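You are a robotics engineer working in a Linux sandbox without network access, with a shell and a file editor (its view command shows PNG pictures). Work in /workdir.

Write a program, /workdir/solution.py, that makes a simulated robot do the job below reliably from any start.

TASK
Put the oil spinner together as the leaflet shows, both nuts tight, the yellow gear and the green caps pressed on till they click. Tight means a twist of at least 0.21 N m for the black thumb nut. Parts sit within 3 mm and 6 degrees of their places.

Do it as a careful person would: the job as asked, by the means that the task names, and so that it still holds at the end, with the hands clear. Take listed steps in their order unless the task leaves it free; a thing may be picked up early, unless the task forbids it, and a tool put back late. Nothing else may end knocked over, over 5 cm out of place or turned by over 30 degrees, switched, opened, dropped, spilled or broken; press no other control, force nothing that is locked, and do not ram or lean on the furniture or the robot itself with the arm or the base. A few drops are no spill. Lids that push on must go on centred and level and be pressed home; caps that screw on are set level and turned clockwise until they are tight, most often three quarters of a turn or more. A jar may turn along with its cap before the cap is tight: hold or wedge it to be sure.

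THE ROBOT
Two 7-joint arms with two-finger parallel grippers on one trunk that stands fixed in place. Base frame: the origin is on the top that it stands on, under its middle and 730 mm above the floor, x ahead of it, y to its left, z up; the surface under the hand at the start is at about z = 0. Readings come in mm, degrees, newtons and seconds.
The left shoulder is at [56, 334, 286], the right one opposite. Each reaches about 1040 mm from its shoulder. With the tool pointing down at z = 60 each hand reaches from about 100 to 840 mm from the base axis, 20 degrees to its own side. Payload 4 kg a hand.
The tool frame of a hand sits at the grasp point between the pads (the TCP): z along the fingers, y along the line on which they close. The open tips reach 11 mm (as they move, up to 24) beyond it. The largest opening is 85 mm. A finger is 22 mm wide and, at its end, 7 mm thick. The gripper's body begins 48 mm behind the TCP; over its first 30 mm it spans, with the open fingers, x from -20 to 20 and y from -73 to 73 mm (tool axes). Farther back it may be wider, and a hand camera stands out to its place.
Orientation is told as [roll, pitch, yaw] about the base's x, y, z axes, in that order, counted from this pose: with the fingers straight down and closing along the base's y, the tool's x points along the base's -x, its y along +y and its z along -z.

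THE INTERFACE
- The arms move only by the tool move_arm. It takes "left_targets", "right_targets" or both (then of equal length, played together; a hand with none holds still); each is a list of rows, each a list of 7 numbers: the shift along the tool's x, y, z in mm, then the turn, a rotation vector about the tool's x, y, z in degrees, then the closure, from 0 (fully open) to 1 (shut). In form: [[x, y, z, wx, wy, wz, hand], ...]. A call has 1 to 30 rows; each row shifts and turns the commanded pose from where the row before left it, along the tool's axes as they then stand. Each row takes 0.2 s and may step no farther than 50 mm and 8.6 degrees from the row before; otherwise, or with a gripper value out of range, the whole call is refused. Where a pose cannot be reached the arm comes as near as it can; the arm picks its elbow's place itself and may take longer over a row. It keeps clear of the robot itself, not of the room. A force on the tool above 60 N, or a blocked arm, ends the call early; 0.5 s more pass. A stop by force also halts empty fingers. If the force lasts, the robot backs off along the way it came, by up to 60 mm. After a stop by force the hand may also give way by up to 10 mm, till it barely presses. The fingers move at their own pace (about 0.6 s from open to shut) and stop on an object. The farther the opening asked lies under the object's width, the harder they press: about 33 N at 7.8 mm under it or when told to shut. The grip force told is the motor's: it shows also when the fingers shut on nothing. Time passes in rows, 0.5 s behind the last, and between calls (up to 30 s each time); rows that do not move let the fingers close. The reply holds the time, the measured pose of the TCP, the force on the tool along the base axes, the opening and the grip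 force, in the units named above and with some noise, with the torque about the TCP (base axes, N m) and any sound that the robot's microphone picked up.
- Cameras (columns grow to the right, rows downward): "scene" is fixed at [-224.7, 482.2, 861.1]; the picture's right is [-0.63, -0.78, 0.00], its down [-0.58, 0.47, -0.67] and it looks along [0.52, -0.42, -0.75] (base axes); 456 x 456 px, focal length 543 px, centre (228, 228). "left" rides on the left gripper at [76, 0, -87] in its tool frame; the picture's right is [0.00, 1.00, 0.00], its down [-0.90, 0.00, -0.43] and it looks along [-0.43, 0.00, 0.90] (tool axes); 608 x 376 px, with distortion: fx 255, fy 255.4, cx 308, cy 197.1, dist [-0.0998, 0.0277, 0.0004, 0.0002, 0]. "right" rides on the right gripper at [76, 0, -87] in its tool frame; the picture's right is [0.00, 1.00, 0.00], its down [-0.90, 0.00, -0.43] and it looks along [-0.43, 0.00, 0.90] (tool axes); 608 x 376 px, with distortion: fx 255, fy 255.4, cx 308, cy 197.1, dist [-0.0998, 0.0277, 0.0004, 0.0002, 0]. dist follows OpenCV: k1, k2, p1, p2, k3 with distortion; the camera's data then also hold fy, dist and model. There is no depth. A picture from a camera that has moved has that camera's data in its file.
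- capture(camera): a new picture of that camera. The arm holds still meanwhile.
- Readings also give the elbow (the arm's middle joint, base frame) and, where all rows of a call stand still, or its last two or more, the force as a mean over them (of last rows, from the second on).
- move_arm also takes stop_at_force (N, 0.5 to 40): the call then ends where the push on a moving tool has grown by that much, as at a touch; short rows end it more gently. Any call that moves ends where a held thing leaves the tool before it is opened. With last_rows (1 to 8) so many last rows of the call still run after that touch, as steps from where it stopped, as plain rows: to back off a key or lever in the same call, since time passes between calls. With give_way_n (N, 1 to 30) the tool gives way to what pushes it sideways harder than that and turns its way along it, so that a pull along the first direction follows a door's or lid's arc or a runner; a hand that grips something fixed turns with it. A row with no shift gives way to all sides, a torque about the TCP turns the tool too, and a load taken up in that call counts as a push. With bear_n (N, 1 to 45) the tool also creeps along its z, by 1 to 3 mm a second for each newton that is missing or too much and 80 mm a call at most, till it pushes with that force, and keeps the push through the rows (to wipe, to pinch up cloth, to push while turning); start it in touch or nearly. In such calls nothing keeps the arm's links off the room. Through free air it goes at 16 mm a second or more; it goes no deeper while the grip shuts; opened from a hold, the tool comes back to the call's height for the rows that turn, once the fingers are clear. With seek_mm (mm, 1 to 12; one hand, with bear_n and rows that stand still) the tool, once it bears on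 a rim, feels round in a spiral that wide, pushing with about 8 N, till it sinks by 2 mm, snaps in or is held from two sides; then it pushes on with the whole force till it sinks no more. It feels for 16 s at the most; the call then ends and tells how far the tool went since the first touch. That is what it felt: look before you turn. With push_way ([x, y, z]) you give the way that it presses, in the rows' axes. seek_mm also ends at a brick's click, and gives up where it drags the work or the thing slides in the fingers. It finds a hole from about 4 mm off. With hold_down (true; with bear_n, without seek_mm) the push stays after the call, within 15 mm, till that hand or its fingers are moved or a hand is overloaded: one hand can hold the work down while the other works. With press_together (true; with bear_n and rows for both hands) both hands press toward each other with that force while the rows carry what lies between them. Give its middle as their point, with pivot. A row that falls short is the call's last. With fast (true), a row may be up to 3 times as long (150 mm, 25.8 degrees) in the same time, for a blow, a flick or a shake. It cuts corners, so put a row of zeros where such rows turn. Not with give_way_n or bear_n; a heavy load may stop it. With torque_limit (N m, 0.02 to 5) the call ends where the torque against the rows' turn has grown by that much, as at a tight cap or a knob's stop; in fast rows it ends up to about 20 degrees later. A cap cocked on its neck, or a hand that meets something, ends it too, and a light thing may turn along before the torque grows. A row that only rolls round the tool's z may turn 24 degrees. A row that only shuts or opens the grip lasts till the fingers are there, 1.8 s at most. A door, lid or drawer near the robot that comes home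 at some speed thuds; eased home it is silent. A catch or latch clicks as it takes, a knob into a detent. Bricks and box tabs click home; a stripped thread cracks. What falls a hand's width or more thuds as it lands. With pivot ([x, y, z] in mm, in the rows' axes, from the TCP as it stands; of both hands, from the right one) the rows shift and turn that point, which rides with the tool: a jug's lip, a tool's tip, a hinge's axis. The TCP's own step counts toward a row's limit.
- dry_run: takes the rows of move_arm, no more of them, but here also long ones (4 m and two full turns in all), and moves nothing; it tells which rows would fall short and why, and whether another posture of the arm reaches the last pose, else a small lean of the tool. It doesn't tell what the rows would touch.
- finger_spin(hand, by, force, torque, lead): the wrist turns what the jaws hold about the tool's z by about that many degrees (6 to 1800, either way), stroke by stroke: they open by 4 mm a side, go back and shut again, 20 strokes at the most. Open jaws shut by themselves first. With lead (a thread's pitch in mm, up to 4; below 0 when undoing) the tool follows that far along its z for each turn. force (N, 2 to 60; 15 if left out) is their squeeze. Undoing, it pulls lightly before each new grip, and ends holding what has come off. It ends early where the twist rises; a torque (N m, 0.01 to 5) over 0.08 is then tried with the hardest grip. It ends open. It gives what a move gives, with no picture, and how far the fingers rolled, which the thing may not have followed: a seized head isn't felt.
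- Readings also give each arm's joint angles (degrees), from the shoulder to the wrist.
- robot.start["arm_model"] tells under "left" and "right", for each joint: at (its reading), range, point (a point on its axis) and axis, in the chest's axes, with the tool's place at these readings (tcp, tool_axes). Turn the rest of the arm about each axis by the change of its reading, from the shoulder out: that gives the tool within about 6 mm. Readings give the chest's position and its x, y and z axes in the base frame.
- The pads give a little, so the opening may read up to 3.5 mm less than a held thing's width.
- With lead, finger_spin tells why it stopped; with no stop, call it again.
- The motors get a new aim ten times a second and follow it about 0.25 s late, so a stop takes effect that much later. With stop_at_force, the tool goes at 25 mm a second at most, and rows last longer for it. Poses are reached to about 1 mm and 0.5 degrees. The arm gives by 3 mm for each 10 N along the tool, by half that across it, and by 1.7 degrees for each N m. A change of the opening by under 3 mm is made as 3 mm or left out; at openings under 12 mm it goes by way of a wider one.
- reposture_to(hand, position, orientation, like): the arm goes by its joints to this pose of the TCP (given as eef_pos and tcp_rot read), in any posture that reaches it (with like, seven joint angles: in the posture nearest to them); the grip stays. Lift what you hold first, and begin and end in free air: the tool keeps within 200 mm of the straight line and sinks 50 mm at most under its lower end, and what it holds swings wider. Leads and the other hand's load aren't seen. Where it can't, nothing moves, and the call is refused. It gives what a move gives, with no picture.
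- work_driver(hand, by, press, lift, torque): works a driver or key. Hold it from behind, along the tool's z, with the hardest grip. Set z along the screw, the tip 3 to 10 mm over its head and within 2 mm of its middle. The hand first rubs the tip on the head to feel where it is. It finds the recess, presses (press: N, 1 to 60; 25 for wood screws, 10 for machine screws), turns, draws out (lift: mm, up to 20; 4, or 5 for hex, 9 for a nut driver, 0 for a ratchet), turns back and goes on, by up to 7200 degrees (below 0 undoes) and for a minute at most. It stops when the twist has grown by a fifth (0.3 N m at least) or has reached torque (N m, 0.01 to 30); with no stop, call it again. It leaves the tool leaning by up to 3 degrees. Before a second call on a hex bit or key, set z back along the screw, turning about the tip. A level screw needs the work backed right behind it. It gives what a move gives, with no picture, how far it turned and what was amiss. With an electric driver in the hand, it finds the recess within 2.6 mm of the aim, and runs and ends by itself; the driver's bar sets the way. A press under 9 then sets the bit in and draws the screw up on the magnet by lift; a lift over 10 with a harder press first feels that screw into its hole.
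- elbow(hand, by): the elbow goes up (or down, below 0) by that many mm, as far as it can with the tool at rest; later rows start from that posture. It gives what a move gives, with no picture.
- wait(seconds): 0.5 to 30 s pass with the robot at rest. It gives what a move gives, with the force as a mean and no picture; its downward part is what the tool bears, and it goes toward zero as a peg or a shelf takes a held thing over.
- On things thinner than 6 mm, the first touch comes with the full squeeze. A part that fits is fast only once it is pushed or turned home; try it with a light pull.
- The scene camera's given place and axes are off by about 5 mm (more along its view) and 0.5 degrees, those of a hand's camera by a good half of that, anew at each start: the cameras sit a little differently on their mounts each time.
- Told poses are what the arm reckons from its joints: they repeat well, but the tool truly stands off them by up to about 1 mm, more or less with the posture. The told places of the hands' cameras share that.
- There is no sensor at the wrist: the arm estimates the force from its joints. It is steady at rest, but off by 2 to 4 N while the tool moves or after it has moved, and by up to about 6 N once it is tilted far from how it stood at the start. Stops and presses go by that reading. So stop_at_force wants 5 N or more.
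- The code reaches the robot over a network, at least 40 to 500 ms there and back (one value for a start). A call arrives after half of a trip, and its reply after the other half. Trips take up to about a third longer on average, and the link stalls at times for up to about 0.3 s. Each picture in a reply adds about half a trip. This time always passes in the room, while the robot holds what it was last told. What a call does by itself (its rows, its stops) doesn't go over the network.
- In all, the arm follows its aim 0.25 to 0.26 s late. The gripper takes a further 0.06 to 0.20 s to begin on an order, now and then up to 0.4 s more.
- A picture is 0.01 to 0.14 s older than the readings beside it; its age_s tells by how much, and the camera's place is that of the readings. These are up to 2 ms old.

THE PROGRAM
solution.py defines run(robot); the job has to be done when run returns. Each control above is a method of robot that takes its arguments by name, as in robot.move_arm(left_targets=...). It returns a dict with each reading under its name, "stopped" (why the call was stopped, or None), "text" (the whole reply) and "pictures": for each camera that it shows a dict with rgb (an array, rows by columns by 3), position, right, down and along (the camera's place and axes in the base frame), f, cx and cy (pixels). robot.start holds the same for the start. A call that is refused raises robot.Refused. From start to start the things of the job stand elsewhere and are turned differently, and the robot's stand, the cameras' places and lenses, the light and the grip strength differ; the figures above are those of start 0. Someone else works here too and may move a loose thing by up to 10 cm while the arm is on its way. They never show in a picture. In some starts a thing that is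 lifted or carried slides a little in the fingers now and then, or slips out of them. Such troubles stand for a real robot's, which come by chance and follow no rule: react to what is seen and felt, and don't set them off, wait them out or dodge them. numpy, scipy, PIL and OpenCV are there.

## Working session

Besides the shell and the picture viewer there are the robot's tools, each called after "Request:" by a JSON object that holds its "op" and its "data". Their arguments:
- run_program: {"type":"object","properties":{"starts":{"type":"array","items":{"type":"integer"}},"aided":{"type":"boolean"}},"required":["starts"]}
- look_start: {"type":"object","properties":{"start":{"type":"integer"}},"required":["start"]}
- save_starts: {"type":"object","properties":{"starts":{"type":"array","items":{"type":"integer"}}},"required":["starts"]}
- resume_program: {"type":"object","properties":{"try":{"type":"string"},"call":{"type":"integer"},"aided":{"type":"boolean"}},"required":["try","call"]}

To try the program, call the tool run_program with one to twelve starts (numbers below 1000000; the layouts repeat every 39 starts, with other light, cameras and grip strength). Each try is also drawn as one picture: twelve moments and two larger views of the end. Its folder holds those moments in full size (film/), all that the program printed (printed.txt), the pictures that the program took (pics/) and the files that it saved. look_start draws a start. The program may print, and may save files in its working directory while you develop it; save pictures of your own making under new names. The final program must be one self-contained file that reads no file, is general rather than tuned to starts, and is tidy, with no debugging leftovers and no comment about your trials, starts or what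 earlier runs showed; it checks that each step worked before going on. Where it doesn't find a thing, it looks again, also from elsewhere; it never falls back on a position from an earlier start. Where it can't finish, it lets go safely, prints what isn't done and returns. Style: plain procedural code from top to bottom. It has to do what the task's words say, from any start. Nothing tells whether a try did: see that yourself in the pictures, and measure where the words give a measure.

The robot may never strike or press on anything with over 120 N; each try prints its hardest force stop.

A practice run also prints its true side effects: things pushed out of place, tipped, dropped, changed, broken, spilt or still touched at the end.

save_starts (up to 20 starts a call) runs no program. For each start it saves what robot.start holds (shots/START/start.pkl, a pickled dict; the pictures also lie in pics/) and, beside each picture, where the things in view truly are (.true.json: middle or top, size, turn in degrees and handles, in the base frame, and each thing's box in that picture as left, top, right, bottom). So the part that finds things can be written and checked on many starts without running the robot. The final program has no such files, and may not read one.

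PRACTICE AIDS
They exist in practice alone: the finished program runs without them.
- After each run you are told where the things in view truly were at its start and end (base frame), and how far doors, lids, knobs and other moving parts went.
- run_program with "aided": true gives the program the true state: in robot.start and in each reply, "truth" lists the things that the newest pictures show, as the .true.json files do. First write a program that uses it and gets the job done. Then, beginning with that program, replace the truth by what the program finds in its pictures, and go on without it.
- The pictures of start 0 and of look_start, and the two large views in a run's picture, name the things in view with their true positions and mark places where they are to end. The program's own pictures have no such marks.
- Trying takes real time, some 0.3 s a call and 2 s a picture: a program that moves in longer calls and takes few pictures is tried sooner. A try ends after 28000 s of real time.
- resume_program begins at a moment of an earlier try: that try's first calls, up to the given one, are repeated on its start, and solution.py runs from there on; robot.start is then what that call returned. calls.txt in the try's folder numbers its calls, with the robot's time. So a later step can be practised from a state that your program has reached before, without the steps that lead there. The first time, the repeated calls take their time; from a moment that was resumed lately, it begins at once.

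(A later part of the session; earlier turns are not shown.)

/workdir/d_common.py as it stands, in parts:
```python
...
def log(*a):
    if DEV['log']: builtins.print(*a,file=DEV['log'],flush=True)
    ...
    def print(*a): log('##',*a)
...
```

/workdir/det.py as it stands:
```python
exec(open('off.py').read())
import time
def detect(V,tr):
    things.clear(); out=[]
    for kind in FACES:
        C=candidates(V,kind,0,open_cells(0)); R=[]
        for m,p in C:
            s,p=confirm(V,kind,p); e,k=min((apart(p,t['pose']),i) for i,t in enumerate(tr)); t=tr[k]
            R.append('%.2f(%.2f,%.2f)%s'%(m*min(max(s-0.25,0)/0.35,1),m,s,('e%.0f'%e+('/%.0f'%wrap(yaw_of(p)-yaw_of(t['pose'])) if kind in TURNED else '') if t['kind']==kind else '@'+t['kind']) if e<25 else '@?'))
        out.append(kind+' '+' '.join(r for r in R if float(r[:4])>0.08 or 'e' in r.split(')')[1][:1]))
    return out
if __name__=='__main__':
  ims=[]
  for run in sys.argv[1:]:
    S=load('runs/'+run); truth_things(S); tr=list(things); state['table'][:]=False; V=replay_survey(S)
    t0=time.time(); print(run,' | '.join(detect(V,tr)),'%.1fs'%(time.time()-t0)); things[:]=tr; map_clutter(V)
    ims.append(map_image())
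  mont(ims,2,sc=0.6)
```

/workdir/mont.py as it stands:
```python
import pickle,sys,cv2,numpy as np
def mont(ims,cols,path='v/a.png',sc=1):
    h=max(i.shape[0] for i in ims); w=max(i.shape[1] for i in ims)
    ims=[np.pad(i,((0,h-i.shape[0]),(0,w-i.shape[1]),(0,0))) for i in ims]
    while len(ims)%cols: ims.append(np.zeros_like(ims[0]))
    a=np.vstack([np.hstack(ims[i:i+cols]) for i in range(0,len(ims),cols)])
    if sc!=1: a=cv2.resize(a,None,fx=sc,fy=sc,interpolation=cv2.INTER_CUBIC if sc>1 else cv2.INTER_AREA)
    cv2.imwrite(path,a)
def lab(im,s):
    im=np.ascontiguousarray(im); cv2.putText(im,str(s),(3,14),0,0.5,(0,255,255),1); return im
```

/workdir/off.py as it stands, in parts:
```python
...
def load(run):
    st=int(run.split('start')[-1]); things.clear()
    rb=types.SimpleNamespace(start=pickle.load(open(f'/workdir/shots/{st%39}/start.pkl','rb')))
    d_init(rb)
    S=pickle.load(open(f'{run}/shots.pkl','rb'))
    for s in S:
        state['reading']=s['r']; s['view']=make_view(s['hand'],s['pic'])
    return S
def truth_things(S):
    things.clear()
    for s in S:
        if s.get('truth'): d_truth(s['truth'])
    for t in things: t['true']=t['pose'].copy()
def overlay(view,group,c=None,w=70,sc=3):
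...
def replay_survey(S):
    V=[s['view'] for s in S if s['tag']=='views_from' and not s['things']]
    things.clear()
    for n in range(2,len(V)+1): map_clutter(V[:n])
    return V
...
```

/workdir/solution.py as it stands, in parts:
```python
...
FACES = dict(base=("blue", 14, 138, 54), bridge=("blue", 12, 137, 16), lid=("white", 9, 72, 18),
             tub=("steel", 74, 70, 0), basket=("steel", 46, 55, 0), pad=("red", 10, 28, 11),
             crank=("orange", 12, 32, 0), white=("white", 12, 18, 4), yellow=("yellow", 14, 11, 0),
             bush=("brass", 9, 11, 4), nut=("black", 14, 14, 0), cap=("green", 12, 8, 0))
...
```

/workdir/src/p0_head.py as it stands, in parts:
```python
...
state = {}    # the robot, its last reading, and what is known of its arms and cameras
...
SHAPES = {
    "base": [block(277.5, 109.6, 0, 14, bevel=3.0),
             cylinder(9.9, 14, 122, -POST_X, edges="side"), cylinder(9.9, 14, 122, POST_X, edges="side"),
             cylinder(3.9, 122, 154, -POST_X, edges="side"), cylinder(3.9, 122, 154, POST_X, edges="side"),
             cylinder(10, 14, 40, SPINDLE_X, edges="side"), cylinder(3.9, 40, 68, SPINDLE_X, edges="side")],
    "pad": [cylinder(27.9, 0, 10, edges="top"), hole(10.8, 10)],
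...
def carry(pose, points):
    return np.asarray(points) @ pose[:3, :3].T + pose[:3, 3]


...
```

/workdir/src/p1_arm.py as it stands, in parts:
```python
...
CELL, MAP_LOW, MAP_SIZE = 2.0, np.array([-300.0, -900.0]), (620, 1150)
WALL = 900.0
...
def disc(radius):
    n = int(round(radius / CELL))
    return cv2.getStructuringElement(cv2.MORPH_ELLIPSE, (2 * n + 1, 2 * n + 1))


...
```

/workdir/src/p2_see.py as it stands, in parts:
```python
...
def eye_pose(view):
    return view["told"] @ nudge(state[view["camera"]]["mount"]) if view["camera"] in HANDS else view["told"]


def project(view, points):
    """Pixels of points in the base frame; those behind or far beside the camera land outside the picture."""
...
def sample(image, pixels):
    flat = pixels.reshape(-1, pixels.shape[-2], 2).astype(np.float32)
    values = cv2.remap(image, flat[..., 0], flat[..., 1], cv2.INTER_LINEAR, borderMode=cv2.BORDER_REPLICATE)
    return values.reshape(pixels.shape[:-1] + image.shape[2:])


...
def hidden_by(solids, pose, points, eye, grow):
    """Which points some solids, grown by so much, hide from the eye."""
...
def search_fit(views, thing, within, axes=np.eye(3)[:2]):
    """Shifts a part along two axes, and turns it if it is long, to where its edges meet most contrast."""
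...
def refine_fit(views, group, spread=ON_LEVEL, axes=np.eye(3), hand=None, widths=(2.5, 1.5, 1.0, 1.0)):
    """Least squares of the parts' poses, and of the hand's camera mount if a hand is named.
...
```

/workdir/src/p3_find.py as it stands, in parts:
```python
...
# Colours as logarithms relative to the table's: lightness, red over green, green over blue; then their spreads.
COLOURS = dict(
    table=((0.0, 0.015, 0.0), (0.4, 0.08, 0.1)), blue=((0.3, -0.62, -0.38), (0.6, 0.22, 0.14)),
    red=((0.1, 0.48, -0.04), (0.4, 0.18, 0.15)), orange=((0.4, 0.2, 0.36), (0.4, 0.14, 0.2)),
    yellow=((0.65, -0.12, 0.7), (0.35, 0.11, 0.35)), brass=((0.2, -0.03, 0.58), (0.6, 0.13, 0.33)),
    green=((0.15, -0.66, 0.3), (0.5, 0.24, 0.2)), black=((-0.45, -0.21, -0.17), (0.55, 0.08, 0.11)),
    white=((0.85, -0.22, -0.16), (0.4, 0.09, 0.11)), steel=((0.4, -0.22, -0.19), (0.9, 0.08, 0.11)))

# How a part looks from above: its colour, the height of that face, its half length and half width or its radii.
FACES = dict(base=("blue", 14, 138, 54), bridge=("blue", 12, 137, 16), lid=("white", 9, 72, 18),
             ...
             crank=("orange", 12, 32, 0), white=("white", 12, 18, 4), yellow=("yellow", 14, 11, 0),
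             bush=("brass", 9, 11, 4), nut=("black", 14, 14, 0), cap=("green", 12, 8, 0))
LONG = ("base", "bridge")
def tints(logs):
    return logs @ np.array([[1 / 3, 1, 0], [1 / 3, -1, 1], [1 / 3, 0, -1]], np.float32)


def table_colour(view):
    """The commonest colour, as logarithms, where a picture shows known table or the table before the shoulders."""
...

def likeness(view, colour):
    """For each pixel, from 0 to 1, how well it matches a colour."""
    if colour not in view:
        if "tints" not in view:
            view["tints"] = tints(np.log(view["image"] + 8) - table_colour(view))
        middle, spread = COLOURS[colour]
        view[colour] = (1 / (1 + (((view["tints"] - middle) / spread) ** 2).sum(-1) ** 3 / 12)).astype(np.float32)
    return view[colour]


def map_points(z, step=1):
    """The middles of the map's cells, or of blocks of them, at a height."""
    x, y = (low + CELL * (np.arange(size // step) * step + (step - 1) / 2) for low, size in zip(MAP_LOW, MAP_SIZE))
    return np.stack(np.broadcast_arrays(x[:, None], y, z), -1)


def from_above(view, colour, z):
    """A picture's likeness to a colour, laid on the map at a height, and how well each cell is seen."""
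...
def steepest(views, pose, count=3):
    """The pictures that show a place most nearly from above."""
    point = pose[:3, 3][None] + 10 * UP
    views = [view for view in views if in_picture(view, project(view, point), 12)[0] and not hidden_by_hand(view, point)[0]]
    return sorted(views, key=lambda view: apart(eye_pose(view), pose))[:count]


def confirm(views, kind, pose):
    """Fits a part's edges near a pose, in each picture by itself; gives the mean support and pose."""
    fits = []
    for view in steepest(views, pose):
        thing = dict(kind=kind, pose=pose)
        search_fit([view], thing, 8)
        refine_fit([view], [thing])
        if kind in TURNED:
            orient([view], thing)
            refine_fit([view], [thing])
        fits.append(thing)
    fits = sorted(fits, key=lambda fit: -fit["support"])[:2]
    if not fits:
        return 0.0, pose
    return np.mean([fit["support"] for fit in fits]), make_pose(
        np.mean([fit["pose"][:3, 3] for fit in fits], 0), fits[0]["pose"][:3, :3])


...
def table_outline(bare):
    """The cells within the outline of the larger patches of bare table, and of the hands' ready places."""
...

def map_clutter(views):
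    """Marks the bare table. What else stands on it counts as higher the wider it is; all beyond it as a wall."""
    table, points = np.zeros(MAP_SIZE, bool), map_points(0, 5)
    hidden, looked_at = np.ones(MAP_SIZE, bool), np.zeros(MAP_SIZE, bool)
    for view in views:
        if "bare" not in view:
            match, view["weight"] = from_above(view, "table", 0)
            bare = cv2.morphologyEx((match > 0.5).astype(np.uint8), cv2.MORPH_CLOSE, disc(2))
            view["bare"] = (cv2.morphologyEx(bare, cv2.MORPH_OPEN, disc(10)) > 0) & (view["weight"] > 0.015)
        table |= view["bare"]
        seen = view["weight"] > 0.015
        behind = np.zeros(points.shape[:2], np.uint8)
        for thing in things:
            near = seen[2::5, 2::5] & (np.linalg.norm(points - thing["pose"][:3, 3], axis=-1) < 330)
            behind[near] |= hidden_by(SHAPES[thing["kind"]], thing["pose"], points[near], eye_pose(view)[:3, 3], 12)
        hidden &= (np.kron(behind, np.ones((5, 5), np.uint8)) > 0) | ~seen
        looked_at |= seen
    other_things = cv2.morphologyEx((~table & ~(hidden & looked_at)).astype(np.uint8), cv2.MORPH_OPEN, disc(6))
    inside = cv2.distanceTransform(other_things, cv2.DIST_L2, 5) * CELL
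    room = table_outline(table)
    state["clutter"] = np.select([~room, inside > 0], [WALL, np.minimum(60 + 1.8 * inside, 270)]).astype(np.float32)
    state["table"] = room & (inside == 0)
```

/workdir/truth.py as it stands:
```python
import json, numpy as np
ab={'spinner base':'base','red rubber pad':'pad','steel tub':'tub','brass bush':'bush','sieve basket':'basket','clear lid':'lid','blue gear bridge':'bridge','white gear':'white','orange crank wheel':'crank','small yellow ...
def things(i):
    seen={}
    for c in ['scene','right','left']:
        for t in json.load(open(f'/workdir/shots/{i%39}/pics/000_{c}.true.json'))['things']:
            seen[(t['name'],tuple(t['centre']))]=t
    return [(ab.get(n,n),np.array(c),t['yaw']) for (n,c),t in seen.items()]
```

View /workdir/v/a.png

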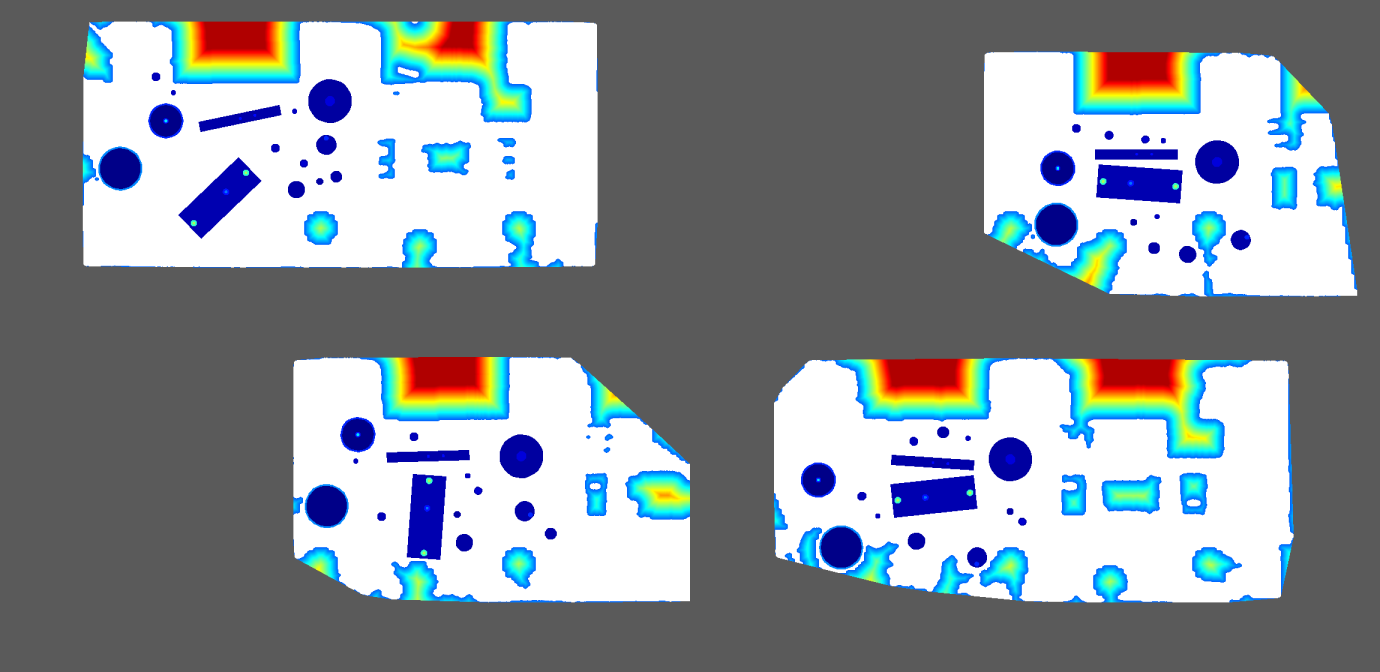

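```bash
cd /workdir; cat > t2.py <<'E'
exec(open('off.py').read())
S=load('runs/021_start9'); V=replay_survey(S); ims=[]
for v in V[:10]:
    if v['tool'][0,3]>330 and len(ims)>=4: continue
    im=v['rgb'][...,::-1].astype(np.uint8).copy(); m=likeness(v,'table')>0.5; im2=im.copy(); im2[m]=(0,255,0); im2[likeness(v,'steel')>0.5]=(255,0,0); ims+=[im,im2]
    print(v['tool'][:3,3],tints(table_colour(v)))
mont(ims,4,sc=0.6)
E
python3 t2.py
```

```text
[370.3 280.8 320.2] [4.63 0.3  0.23]
[370.5 280.8 319.5] [4.67 0.29 0.22]
[124.6 762.6 305.4] [4.13 0.3  0.22]
[ 59.  543.4 305. ] [4.29 0.29 0.21]
[ 83.3 106.7 304.3] [4.61 0.3  0.22]
[209. 913. 305.] [4.13 0.3  0.23]
```

View /workdir/v/a.png

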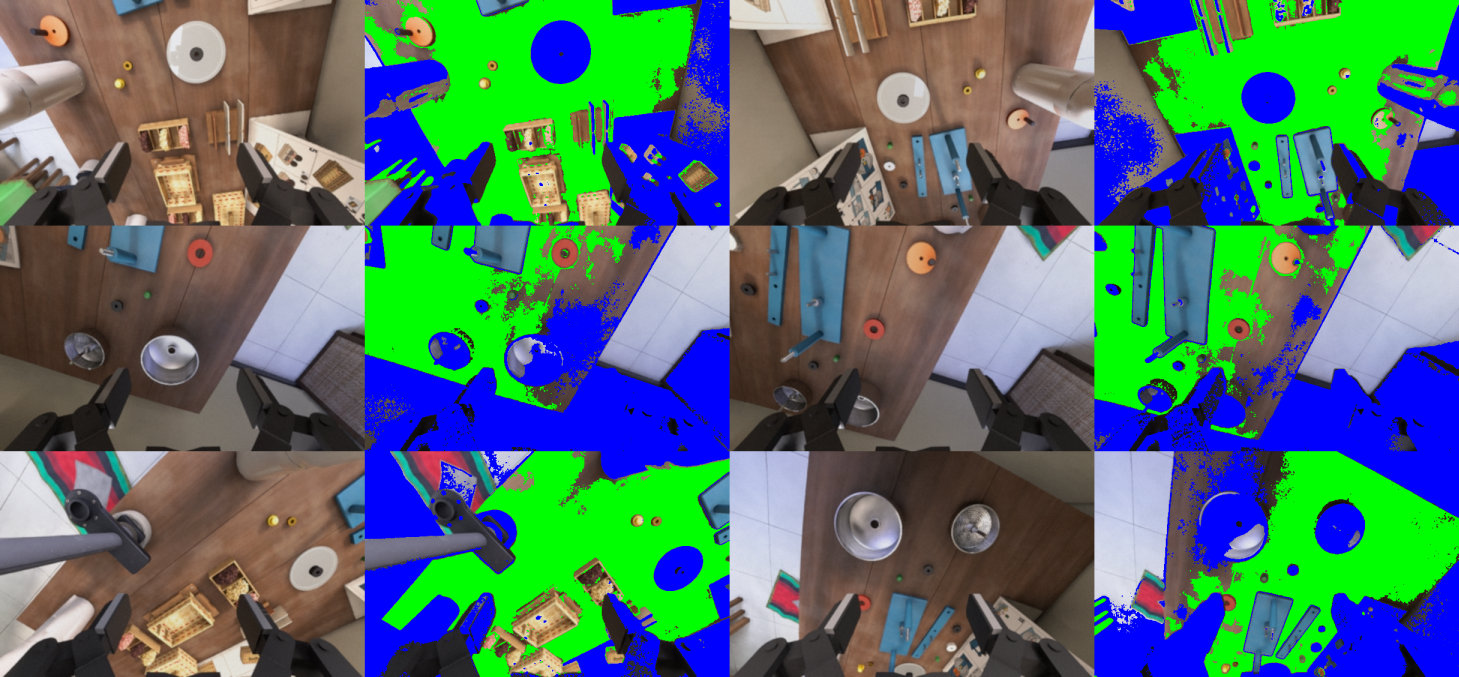

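```bash
cd /workdir; python3 - <<'E'
p3='src/p3_find.py'
s=open(p3).read()
a=s.index('def likeness'); b=s.index('def map_points')
s=s[:a]+'''def relative_tints(view):
    """A picture's tints relative to the table's nearby, which is followed through the changing light."""
    whole = tints(np.log(view["image"] + 8))
    small = cv2.resize(whole, None, fx=0.25, fy=0.25, interpolation=cv2.INTER_AREA)
    mean = field = tints(table_colour(view)).astype(np.float32)
    for _ in range(8):
        table = (((small - field) / [0.4, 0.055, 0.08]) ** 2).sum(-1) < 2.3
        table = cv2.erode(table.astype(np.float32), np.ones((3, 3)))[..., None]
        field = (cv2.GaussianBlur(small * table, (0, 0), 6) + 0.002 * mean) / (
            cv2.GaussianBlur(table, (0, 0), 6)[..., None] + 0.002)
    return whole - cv2.resize(field, whole.shape[1::-1])


def likeness(view, colour):
    """For each pixel, from 0 to 1, how well it matches a colour."""
    if "tints" not in view:
        view["tints"] = relative_tints(view)
    if colour not in view:
        middle, spread = COLOURS[colour]
        view[colour] = (1 / (1 + (((view["tints"] - middle) / spread) ** 2).sum(-1) ** 3 / 12)).astype(np.float32)
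    return view[colour]


'''+s[b:]
s=s.replace("table=((0.0, 0.015, 0.0), (0.4, 0.08, 0.1))","table=((-0.03, 0.0, 0.0), (0.33, 0.06, 0.085))")
open(p3,'w').write(s)
E
python3 t2.py >/dev/null; cp v/a.png v/b.png; python3 det.py 021_start12 021_start28 021_start6 021_start9
```

```text
021_start12 base 0.72(0.72,0.63)e3/-0 | bridge 0.75(0.75,0.74)e1/-1 | lid 0.90(0.90,0.76)e0 0.24(0.57,0.40)@basket 0.12(0.38,0.36)@tub | tub 0.66(0.66,0.64)e4 | basket 0.84(0.84,0.78)e2 0.16(0.37,0.40)@? | pad 0.83(0.83,0.73)e1 | crank 0.68(0.68,0.77)e1/-1 | white 0.84(0.84,0.80)e2 0.15(0.39,0.39)@? | yellow 0.47(0.47,0.68)e1 0.33(0.33,0.64)@bush 0.16(0.16,0.61)@? | bush 0.61(0.61,0.78)e1 0.25(0.42,0.46)@yellow 0.24(0.27,0.56)@? | nut 0.91(0.91,0.63)e2 0.83(0.83,0.65)e1 | cap 0.80(0.82,0.59)e2 0.73(0.75,0.59)e1 13.9s
021_start28 base 0.58(0.66,0.56)e1/-1 | bridge 0.66(0.66,0.72)e2/-0 | lid 0.89(0.89,0.78)e2 0.26(0.55,0.41)@basket | tub 0.72(0.72,0.72)e3 | basket 0.74(0.74,0.82)e2 0.09(0.39,0.33)@lid 0.15(0.36,0.40)@? | pad 0.73(0.73,0.75)e1 | crank 0.52(0.52,0.82)e2/1 | white 0.84(0.84,0.83)e1 0.18(0.39,0.41)@? 0.17(0.38,0.41)@? | yellow 0.47(0.47,0.75)e5 0.26(0.26,0.70)@bush | bush 0.59(0.59,0.82)e2 0.43(0.43,0.60)@yellow 0.11(0.24,0.41)@? | nut 0.85(0.85,0.61)e1 0.78(0.78,0.66)e3 0.19(0.35,0.45)@? | cap 0.70(0.76,0.58)e3 0.72(0.72,0.67)e2 9.9s
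021_start6 base 0.59(0.66,0.56)e2/1 | bridge 0.77(0.77,0.77)e1/-0 0.20(0.38,0.44)@? | lid 0.88(0.88,0.80)e1 0.15(0.44,0.37)@basket | tub 0.70(0.70,0.70)e1 | basket 0.76(0.76,0.84)e3 | pad 0.82(0.82,0.75)e2 | crank 0.70(0.70,0.78)e2/-0 | white 0.84(0.84,0.83)e5 0.11(0.40,0.34)@? 0.19(0.36,0.43)@? | yellow 0.57(0.57,0.70)e0 0.33(0.33,0.68)@bush 0.13(0.17,0.51)@? | bush 0.61(0.61,0.82)e1 0.42(0.51,0.54)@yellow 0.19(0.29,0.48)@? | nut 0.82(0.82,0.75)e2 0.78(0.78,0.69)e1 | cap 0.66(0.79,0.55)e1 0.79(0.79,0.64)e1 9.1s
021_start9 base 0.61(0.75,0.53)e1/0 | bridge 0.74(0.74,0.72)e1/0 0.16(0.39,0.40)@? | lid 0.88(0.88,0.78)e2 0.14(0.45,0.36)@basket | tub 0.54(0.54,0.71)e5 0.23(0.50,0.42)@basket | basket 0.64(0.64,0.72)e1 0.31(0.41,0.51)@lid | pad 0.82(0.82,0.70)e3 | crank 0.55(0.55,0.74)e2/-1 | white 0.65(0.65,0.77)e2 0.13(0.38,0.37)@? | yellow 0.22(0.22,0.65)e3 0.10(0.13,0.52)@? 0.11(0.13,0.57)@bush | bush 0.65(0.65,0.72)e2 0.21(0.35,0.46)@yellow 0.17(0.26,0.48)@? | nut 0.81(0.81,0.65)e4 0.80(0.80,0.62)e1 | cap 0.81(0.81,0.62)e1 0.46(0.60,0.52)e1 0.11(0.14,0.52)@? 11.4s
```

View /workdir/v/b.png

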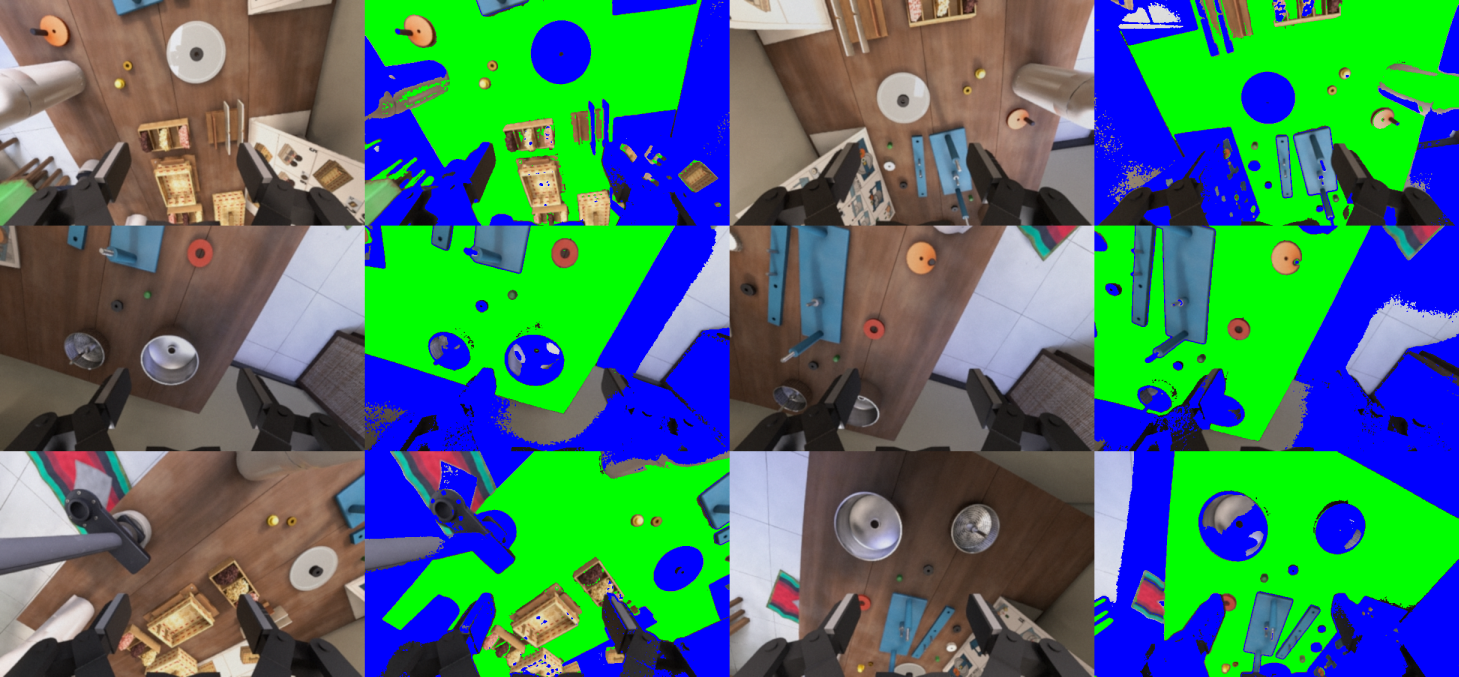

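View /workdir/v/a.png

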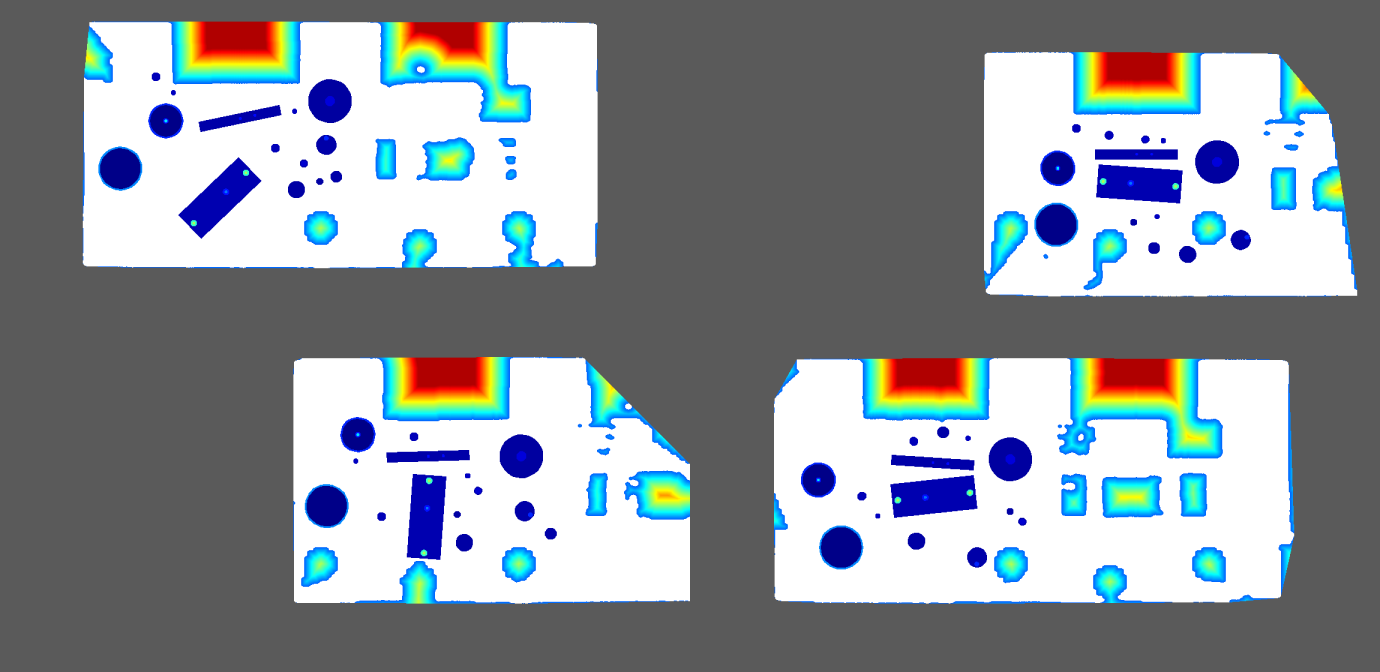

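```bash
cd /workdir; cat > t3.py <<'E'
exec(open('off.py').read())
ims=[]
for run in sys.argv[1:]:
    S=load('runs/'+run); truth_things(S); tr=list(things); state['table'][:]=False; V=replay_survey(S)
    for k in ('yellow','bush'):
        t=[t for t in tr if t['kind']==k][0]
        for v in steepest(V,t['pose'],3):
            x=dict(kind=k,pose=t['pose'],lost=False); search_fit([v],x,8); refine_fit([v],[x]); likeness(v,'table')
            a=np.linspace(0,6.28,12)[:,None]; P=np.vstack([np.hstack([r*np.cos(a),r*np.sin(a),0*a+FACES[k][1]]) for r in ((3,6,9) if k=='yellow' else (6,8,9))])
            T=sample(v['tints'],project(v,carry(x['pose'],P))[None])[0]
            print(run,k,np.median(T,0),T.std(0))
            ims.append(overlay(v,[],project(v,carry(x['pose'],[0,0,8.])),w=18,sc=4))
mont(ims,6,sc=1)
E
python3 t3.py 021_start12 021_start28 021_start6 021_start9 020_start5
```

```text
021_start12 yellow [ 0.47 -0.12  0.71] [0.16 0.05 0.11]
021_start12 yellow [ 0.42 -0.11  0.64] [0.2  0.06 0.19]
021_start12 yellow [ 0.43 -0.06  0.94] [0.18 0.02 0.13]
021_start12 bush [0.14 0.01 0.67] [0.05 0.   0.05]
021_start12 bush [ 0.35 -0.07  0.52] [0.06 0.01 0.04]
021_start12 bush [ 0.4  -0.09  0.52] [0.06 0.02 0.04]
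021_start28 yellow [ 0.51 -0.04  0.96] [0.19 0.02 0.14]
021_start28 yellow [ 0.41 -0.01  0.79] [0.3  0.02 0.28]
021_start28 yellow [ 0.38 -0.05  1.06] [0.23 0.02 0.2 ]
021_start28 bush [0.25 0.02 0.65] [0.06 0.01 0.04]
021_start28 bush [0.5  0.01 0.5 ] [0.11 0.01 0.04]
021_start28 bush [ 0.39 -0.04  0.62] [0.16 0.03 0.16]
021_start6 yellow [ 0.43 -0.05  0.72] [0.1  0.02 0.1 ]
021_start6 yellow [ 0.46 -0.06  0.76] [0.18 0.03 0.14]
021_start6 yellow [ 0.27 -0.09  0.52] [0.26 0.05 0.35]
021_start6 bush [ 0.5  -0.04  0.65] [0.06 0.03 0.06]
021_start6 bush [0.19 0.01 0.49] [0.06 0.01 0.05]
021_start6 bush [ 0.27 -0.05  0.54] [0.07 0.01 0.04]
021_start9 yellow [ 0.47 -0.23  0.15] [0.22 0.08 0.29]
021_start9 yellow [ 0.56 -0.25  0.24] [0.21 0.07 0.27]
021_start9 yellow [ 0.42 -0.2   0.39] [0.27 0.08 0.36]
021_start9 bush [ 0.07 -0.02  0.64] [0.07 0.01 0.06]
021_start9 bush [ 0.12 -0.07  0.47] [0.05 0.01 0.05]
021_start9 bush [-0.11 -0.    0.68] [0.08 0.01 0.07]
020_start5 yellow [ 0.46 -0.2   0.22] [0.07 0.02 0.14]
020_start5 yellow [ 0.27 -0.11  0.6 ] [0.28 0.09 0.34]
020_start5 yellow [ 0.46 -0.21  0.66] [0.14 0.06 0.17]
020_start5 bush [ 0.32 -0.16  0.33] [0.05 0.02 0.07]
020_start5 bush [ 0.23 -0.01  0.71] [0.06 0.02 0.05]
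020_start5 bush [0.17 0.01 0.68] [0.06 0.01 0.06]
```

View /workdir/v/a.png

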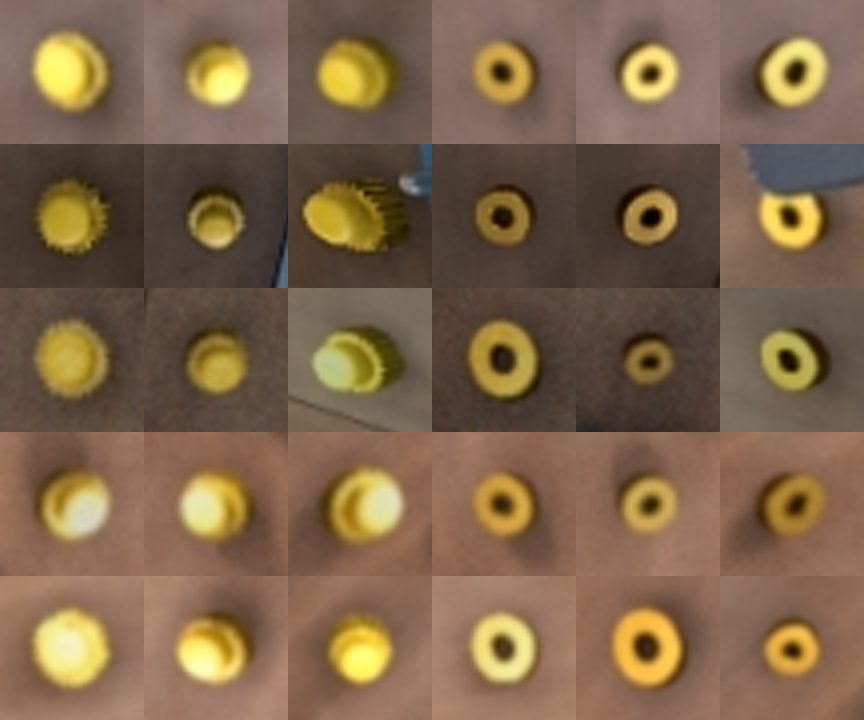

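```bash
cd /workdir; python3 - <<'E'
def sub(f,a,b,n=1):
    s=open(f).read(); assert s.count(a)>=1,(f,a); open(f,'w').write(s.replace(a,b) if n==0 else s.replace(a,b,n))
p1,p2,p3,p4,p5,p6=['src/'+x for x in('p1_arm.py','p2_see.py','p3_find.py','p4_plan.py','p5_hand.py','p6_run.py')]
s=open(p3).read()
a=s.index('COLOURS = dict('); b=s.index('# How a part looks')
s=s[:a]+'''COLOURS = dict(
    table=((-0.03, 0.0, 0.0), (0.33, 0.06, 0.085)), blue=((0.3, -0.62, -0.38), (0.6, 0.22, 0.14)),
    red=((0.1, 0.48, -0.04), (0.4, 0.18, 0.15)), orange=((0.4, 0.2, 0.36), (0.4, 0.16, 0.24)),
    yellow=((0.3, -0.09, 0.6), (0.5, 0.15, 0.42)), green=((0.15, -0.66, 0.3), (0.5, 0.26, 0.24)),
    black=((-0.45, -0.21, -0.17), (0.55, 0.08, 0.11)), white=((0.8, -0.22, -0.16), (0.42, 0.09, 0.11)),
    steel=((0.4, -0.22, -0.19), (0.9, 0.09, 0.13)))

'''+s[b:]
s=s.replace('bush=("brass", 9, 11, 4)','bush=("yellow", 9, 11, 4)')
open(p3,'w').write(s)
sub(p3,'''.astype(np.float32)
    return view[colour]''','''.astype(np.float32)
        if colour != "table":
            view[colour] *= 1 - likeness(view, "table")
    return view[colour]''')
sub(p3,'''def confirm(''','''def shows_hole(view, pose):
    """From 0 to 1, how dark a small part's middle is: that tells the bush from the gear of the same colour."""
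    spots = carry(pose, [(0, 0, 11), (7, 0, 11), (-7, 0, 11), (0, 7, 11), (0, -7, 11)])
    middle, *ring = np.log(sample(view["image"], project(view, spots)[None])[0, :, 0] + 8)
    return float(np.clip((np.mean(ring) - middle) / 0.3, 0, 1))


def confirm(''')
sub(p3,'''        fits.append(thing)
''','''        if kind in ("bush", "yellow"):
            thing["support"] *= 1 - 0.5 * abs(shows_hole(view, thing["pose"]) - (kind == "bush"))
        fits.append(thing)
''')
s=open(p3).read()
a=s.index('def map_clutter')
s=s[:a]+'''def map_clutter(views):
    """Marks the bare table. What else stands on it counts as higher the wider it is; all beyond it as a wall."""
    points = map_points(0, 5)
    votes, seen, ever_bare = np.zeros(MAP_SIZE, np.float32), np.zeros(MAP_SIZE, np.float32), np.zeros(MAP_SIZE, bool)
    for view in views:
        if "bare" not in view:
            match, view["weight"] = from_above(view, "table", 0)
            bare = cv2.morphologyEx((match > 0.5).astype(np.uint8), cv2.MORPH_CLOSE, disc(2))
            view["bare"] = (cv2.morphologyEx(bare, cv2.MORPH_OPEN, disc(8)) > 0) & (view["weight"] > 0.015)
        behind = np.zeros(points.shape[:2], np.uint8)
        for thing in things:
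            near = (view["weight"][2::5, 2::5] > 0) & (np.linalg.norm(points - thing["pose"][:3, 3], axis=-1) < 330)
            behind[near] |= hidden_by(SHAPES[thing["kind"]], thing["pose"], points[near], eye_pose(view)[:3, 3], 12)
        behind = np.kron(behind, np.ones((5, 5), np.uint8)) > 0
        votes += view["weight"] * np.select([view["bare"], behind], [1.0, 0.01], -0.6)
        seen += view["weight"]
        ever_bare |= view["bare"]
    other_things = cv2.morphologyEx(((votes <= 0) | (seen < 0.015)).astype(np.uint8), cv2.MORPH_OPEN, disc(6))
    inside = cv2.distanceTransform(other_things, cv2.DIST_L2, 5) * CELL
    room = table_outline(ever_bare & (votes > 0))
    state["clutter"] = np.select([~room, inside > 0], [WALL, np.minimum(60 + 1.8 * inside, 270)]).astype(np.float32)
    state["table"] = room & (inside == 0)
'''
open(p3,'w').write(s)
E
python3 det.py 021_start12 021_start28 021_start6 021_start9
```

```text
021_start12 base 0.72(0.72,0.63)e3/-0 | bridge 0.75(0.75,0.74)e1/-1 | lid 0.93(0.93,0.76)e0 0.25(0.59,0.40)@basket 0.12(0.38,0.36)@tub | tub 0.69(0.69,0.64)e4 | basket 0.86(0.86,0.78)e2 0.16(0.37,0.40)@? | pad 0.86(0.86,0.73)e1 | crank 0.72(0.72,0.77)e1/-1 | white 0.86(0.86,0.80)e2 0.16(0.40,0.39)@? | yellow 0.16(0.76,0.32)@bush 0.66(0.66,0.68)e1 0.32(0.34,0.57)@? | bush 0.77(0.77,0.78)e1 0.23(0.33,0.50)@? | nut 0.92(0.92,0.63)e2 0.84(0.84,0.65)e1 | cap 0.82(0.84,0.59)e2 0.75(0.76,0.59)e1 14.3s
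021_start28 base 0.59(0.66,0.56)e1/-1 | bridge 0.66(0.66,0.72)e2/-0 | lid 0.89(0.89,0.78)e2 0.26(0.56,0.41)@basket | tub 0.76(0.76,0.72)e3 | basket 0.75(0.75,0.82)e2 0.09(0.40,0.33)@lid 0.16(0.37,0.40)@? | pad 0.75(0.75,0.75)e1 | crank 0.57(0.57,0.82)e2/1 | white 0.84(0.84,0.83)e1 0.18(0.40,0.41)@? 0.18(0.39,0.41)@? | yellow 0.66(0.66,0.74)e3 0.25(0.59,0.40)@bush 0.19(0.27,0.49)@? | bush 0.73(0.73,0.82)e2 0.09(0.63,0.30)@yellow | nut 0.86(0.86,0.61)e1 0.79(0.79,0.66)e3 0.20(0.35,0.45)@? | cap 0.73(0.79,0.58)e3 0.75(0.75,0.67)e2 9.7s
021_start6 base 0.59(0.66,0.56)e2/1 | bridge 0.77(0.77,0.77)e1/-0 0.20(0.38,0.44)@? | lid 0.92(0.92,0.80)e1 0.16(0.47,0.37)@basket | tub 0.71(0.71,0.70)e1 | basket 0.77(0.77,0.84)e3 | pad 0.85(0.85,0.75)e2 | crank 0.74(0.74,0.78)e2/-0 0.09(0.19,0.42)@? | white 0.85(0.85,0.83)e5 0.11(0.40,0.34)@? 0.20(0.38,0.43)@? | yellow 0.73(0.73,0.69)e0 0.62(0.62,0.68)@bush 0.11(0.40,0.34)@? | bush 0.74(0.74,0.82)e1 0.13(0.72,0.32)@yellow 0.28(0.39,0.49)@? | nut 0.82(0.82,0.75)e2 0.79(0.79,0.69)e1 | cap 0.81(0.81,0.64)e1 0.68(0.81,0.55)e1 10.5s
021_start9 base 0.61(0.76,0.53)e1/0 | bridge 0.74(0.74,0.72)e1/0 0.16(0.39,0.40)@? | lid 0.91(0.91,0.78)e2 0.15(0.48,0.36)@basket | tub 0.61(0.61,0.71)e5 0.25(0.52,0.42)@basket | basket 0.68(0.68,0.72)e1 0.32(0.42,0.51)@lid | pad 0.85(0.85,0.70)e3 | crank 0.62(0.62,0.74)e2/-1 | white 0.68(0.68,0.77)e2 0.14(0.40,0.37)@? | yellow 0.30(0.66,0.41)@bush 0.49(0.49,0.65)e3 | bush 0.77(0.77,0.72)e2 | nut 0.81(0.81,0.65)e4 0.81(0.81,0.62)e1 | cap 0.82(0.82,0.62)e1 0.47(0.62,0.52)e1 0.12(0.16,0.52)@? 12.7s
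```

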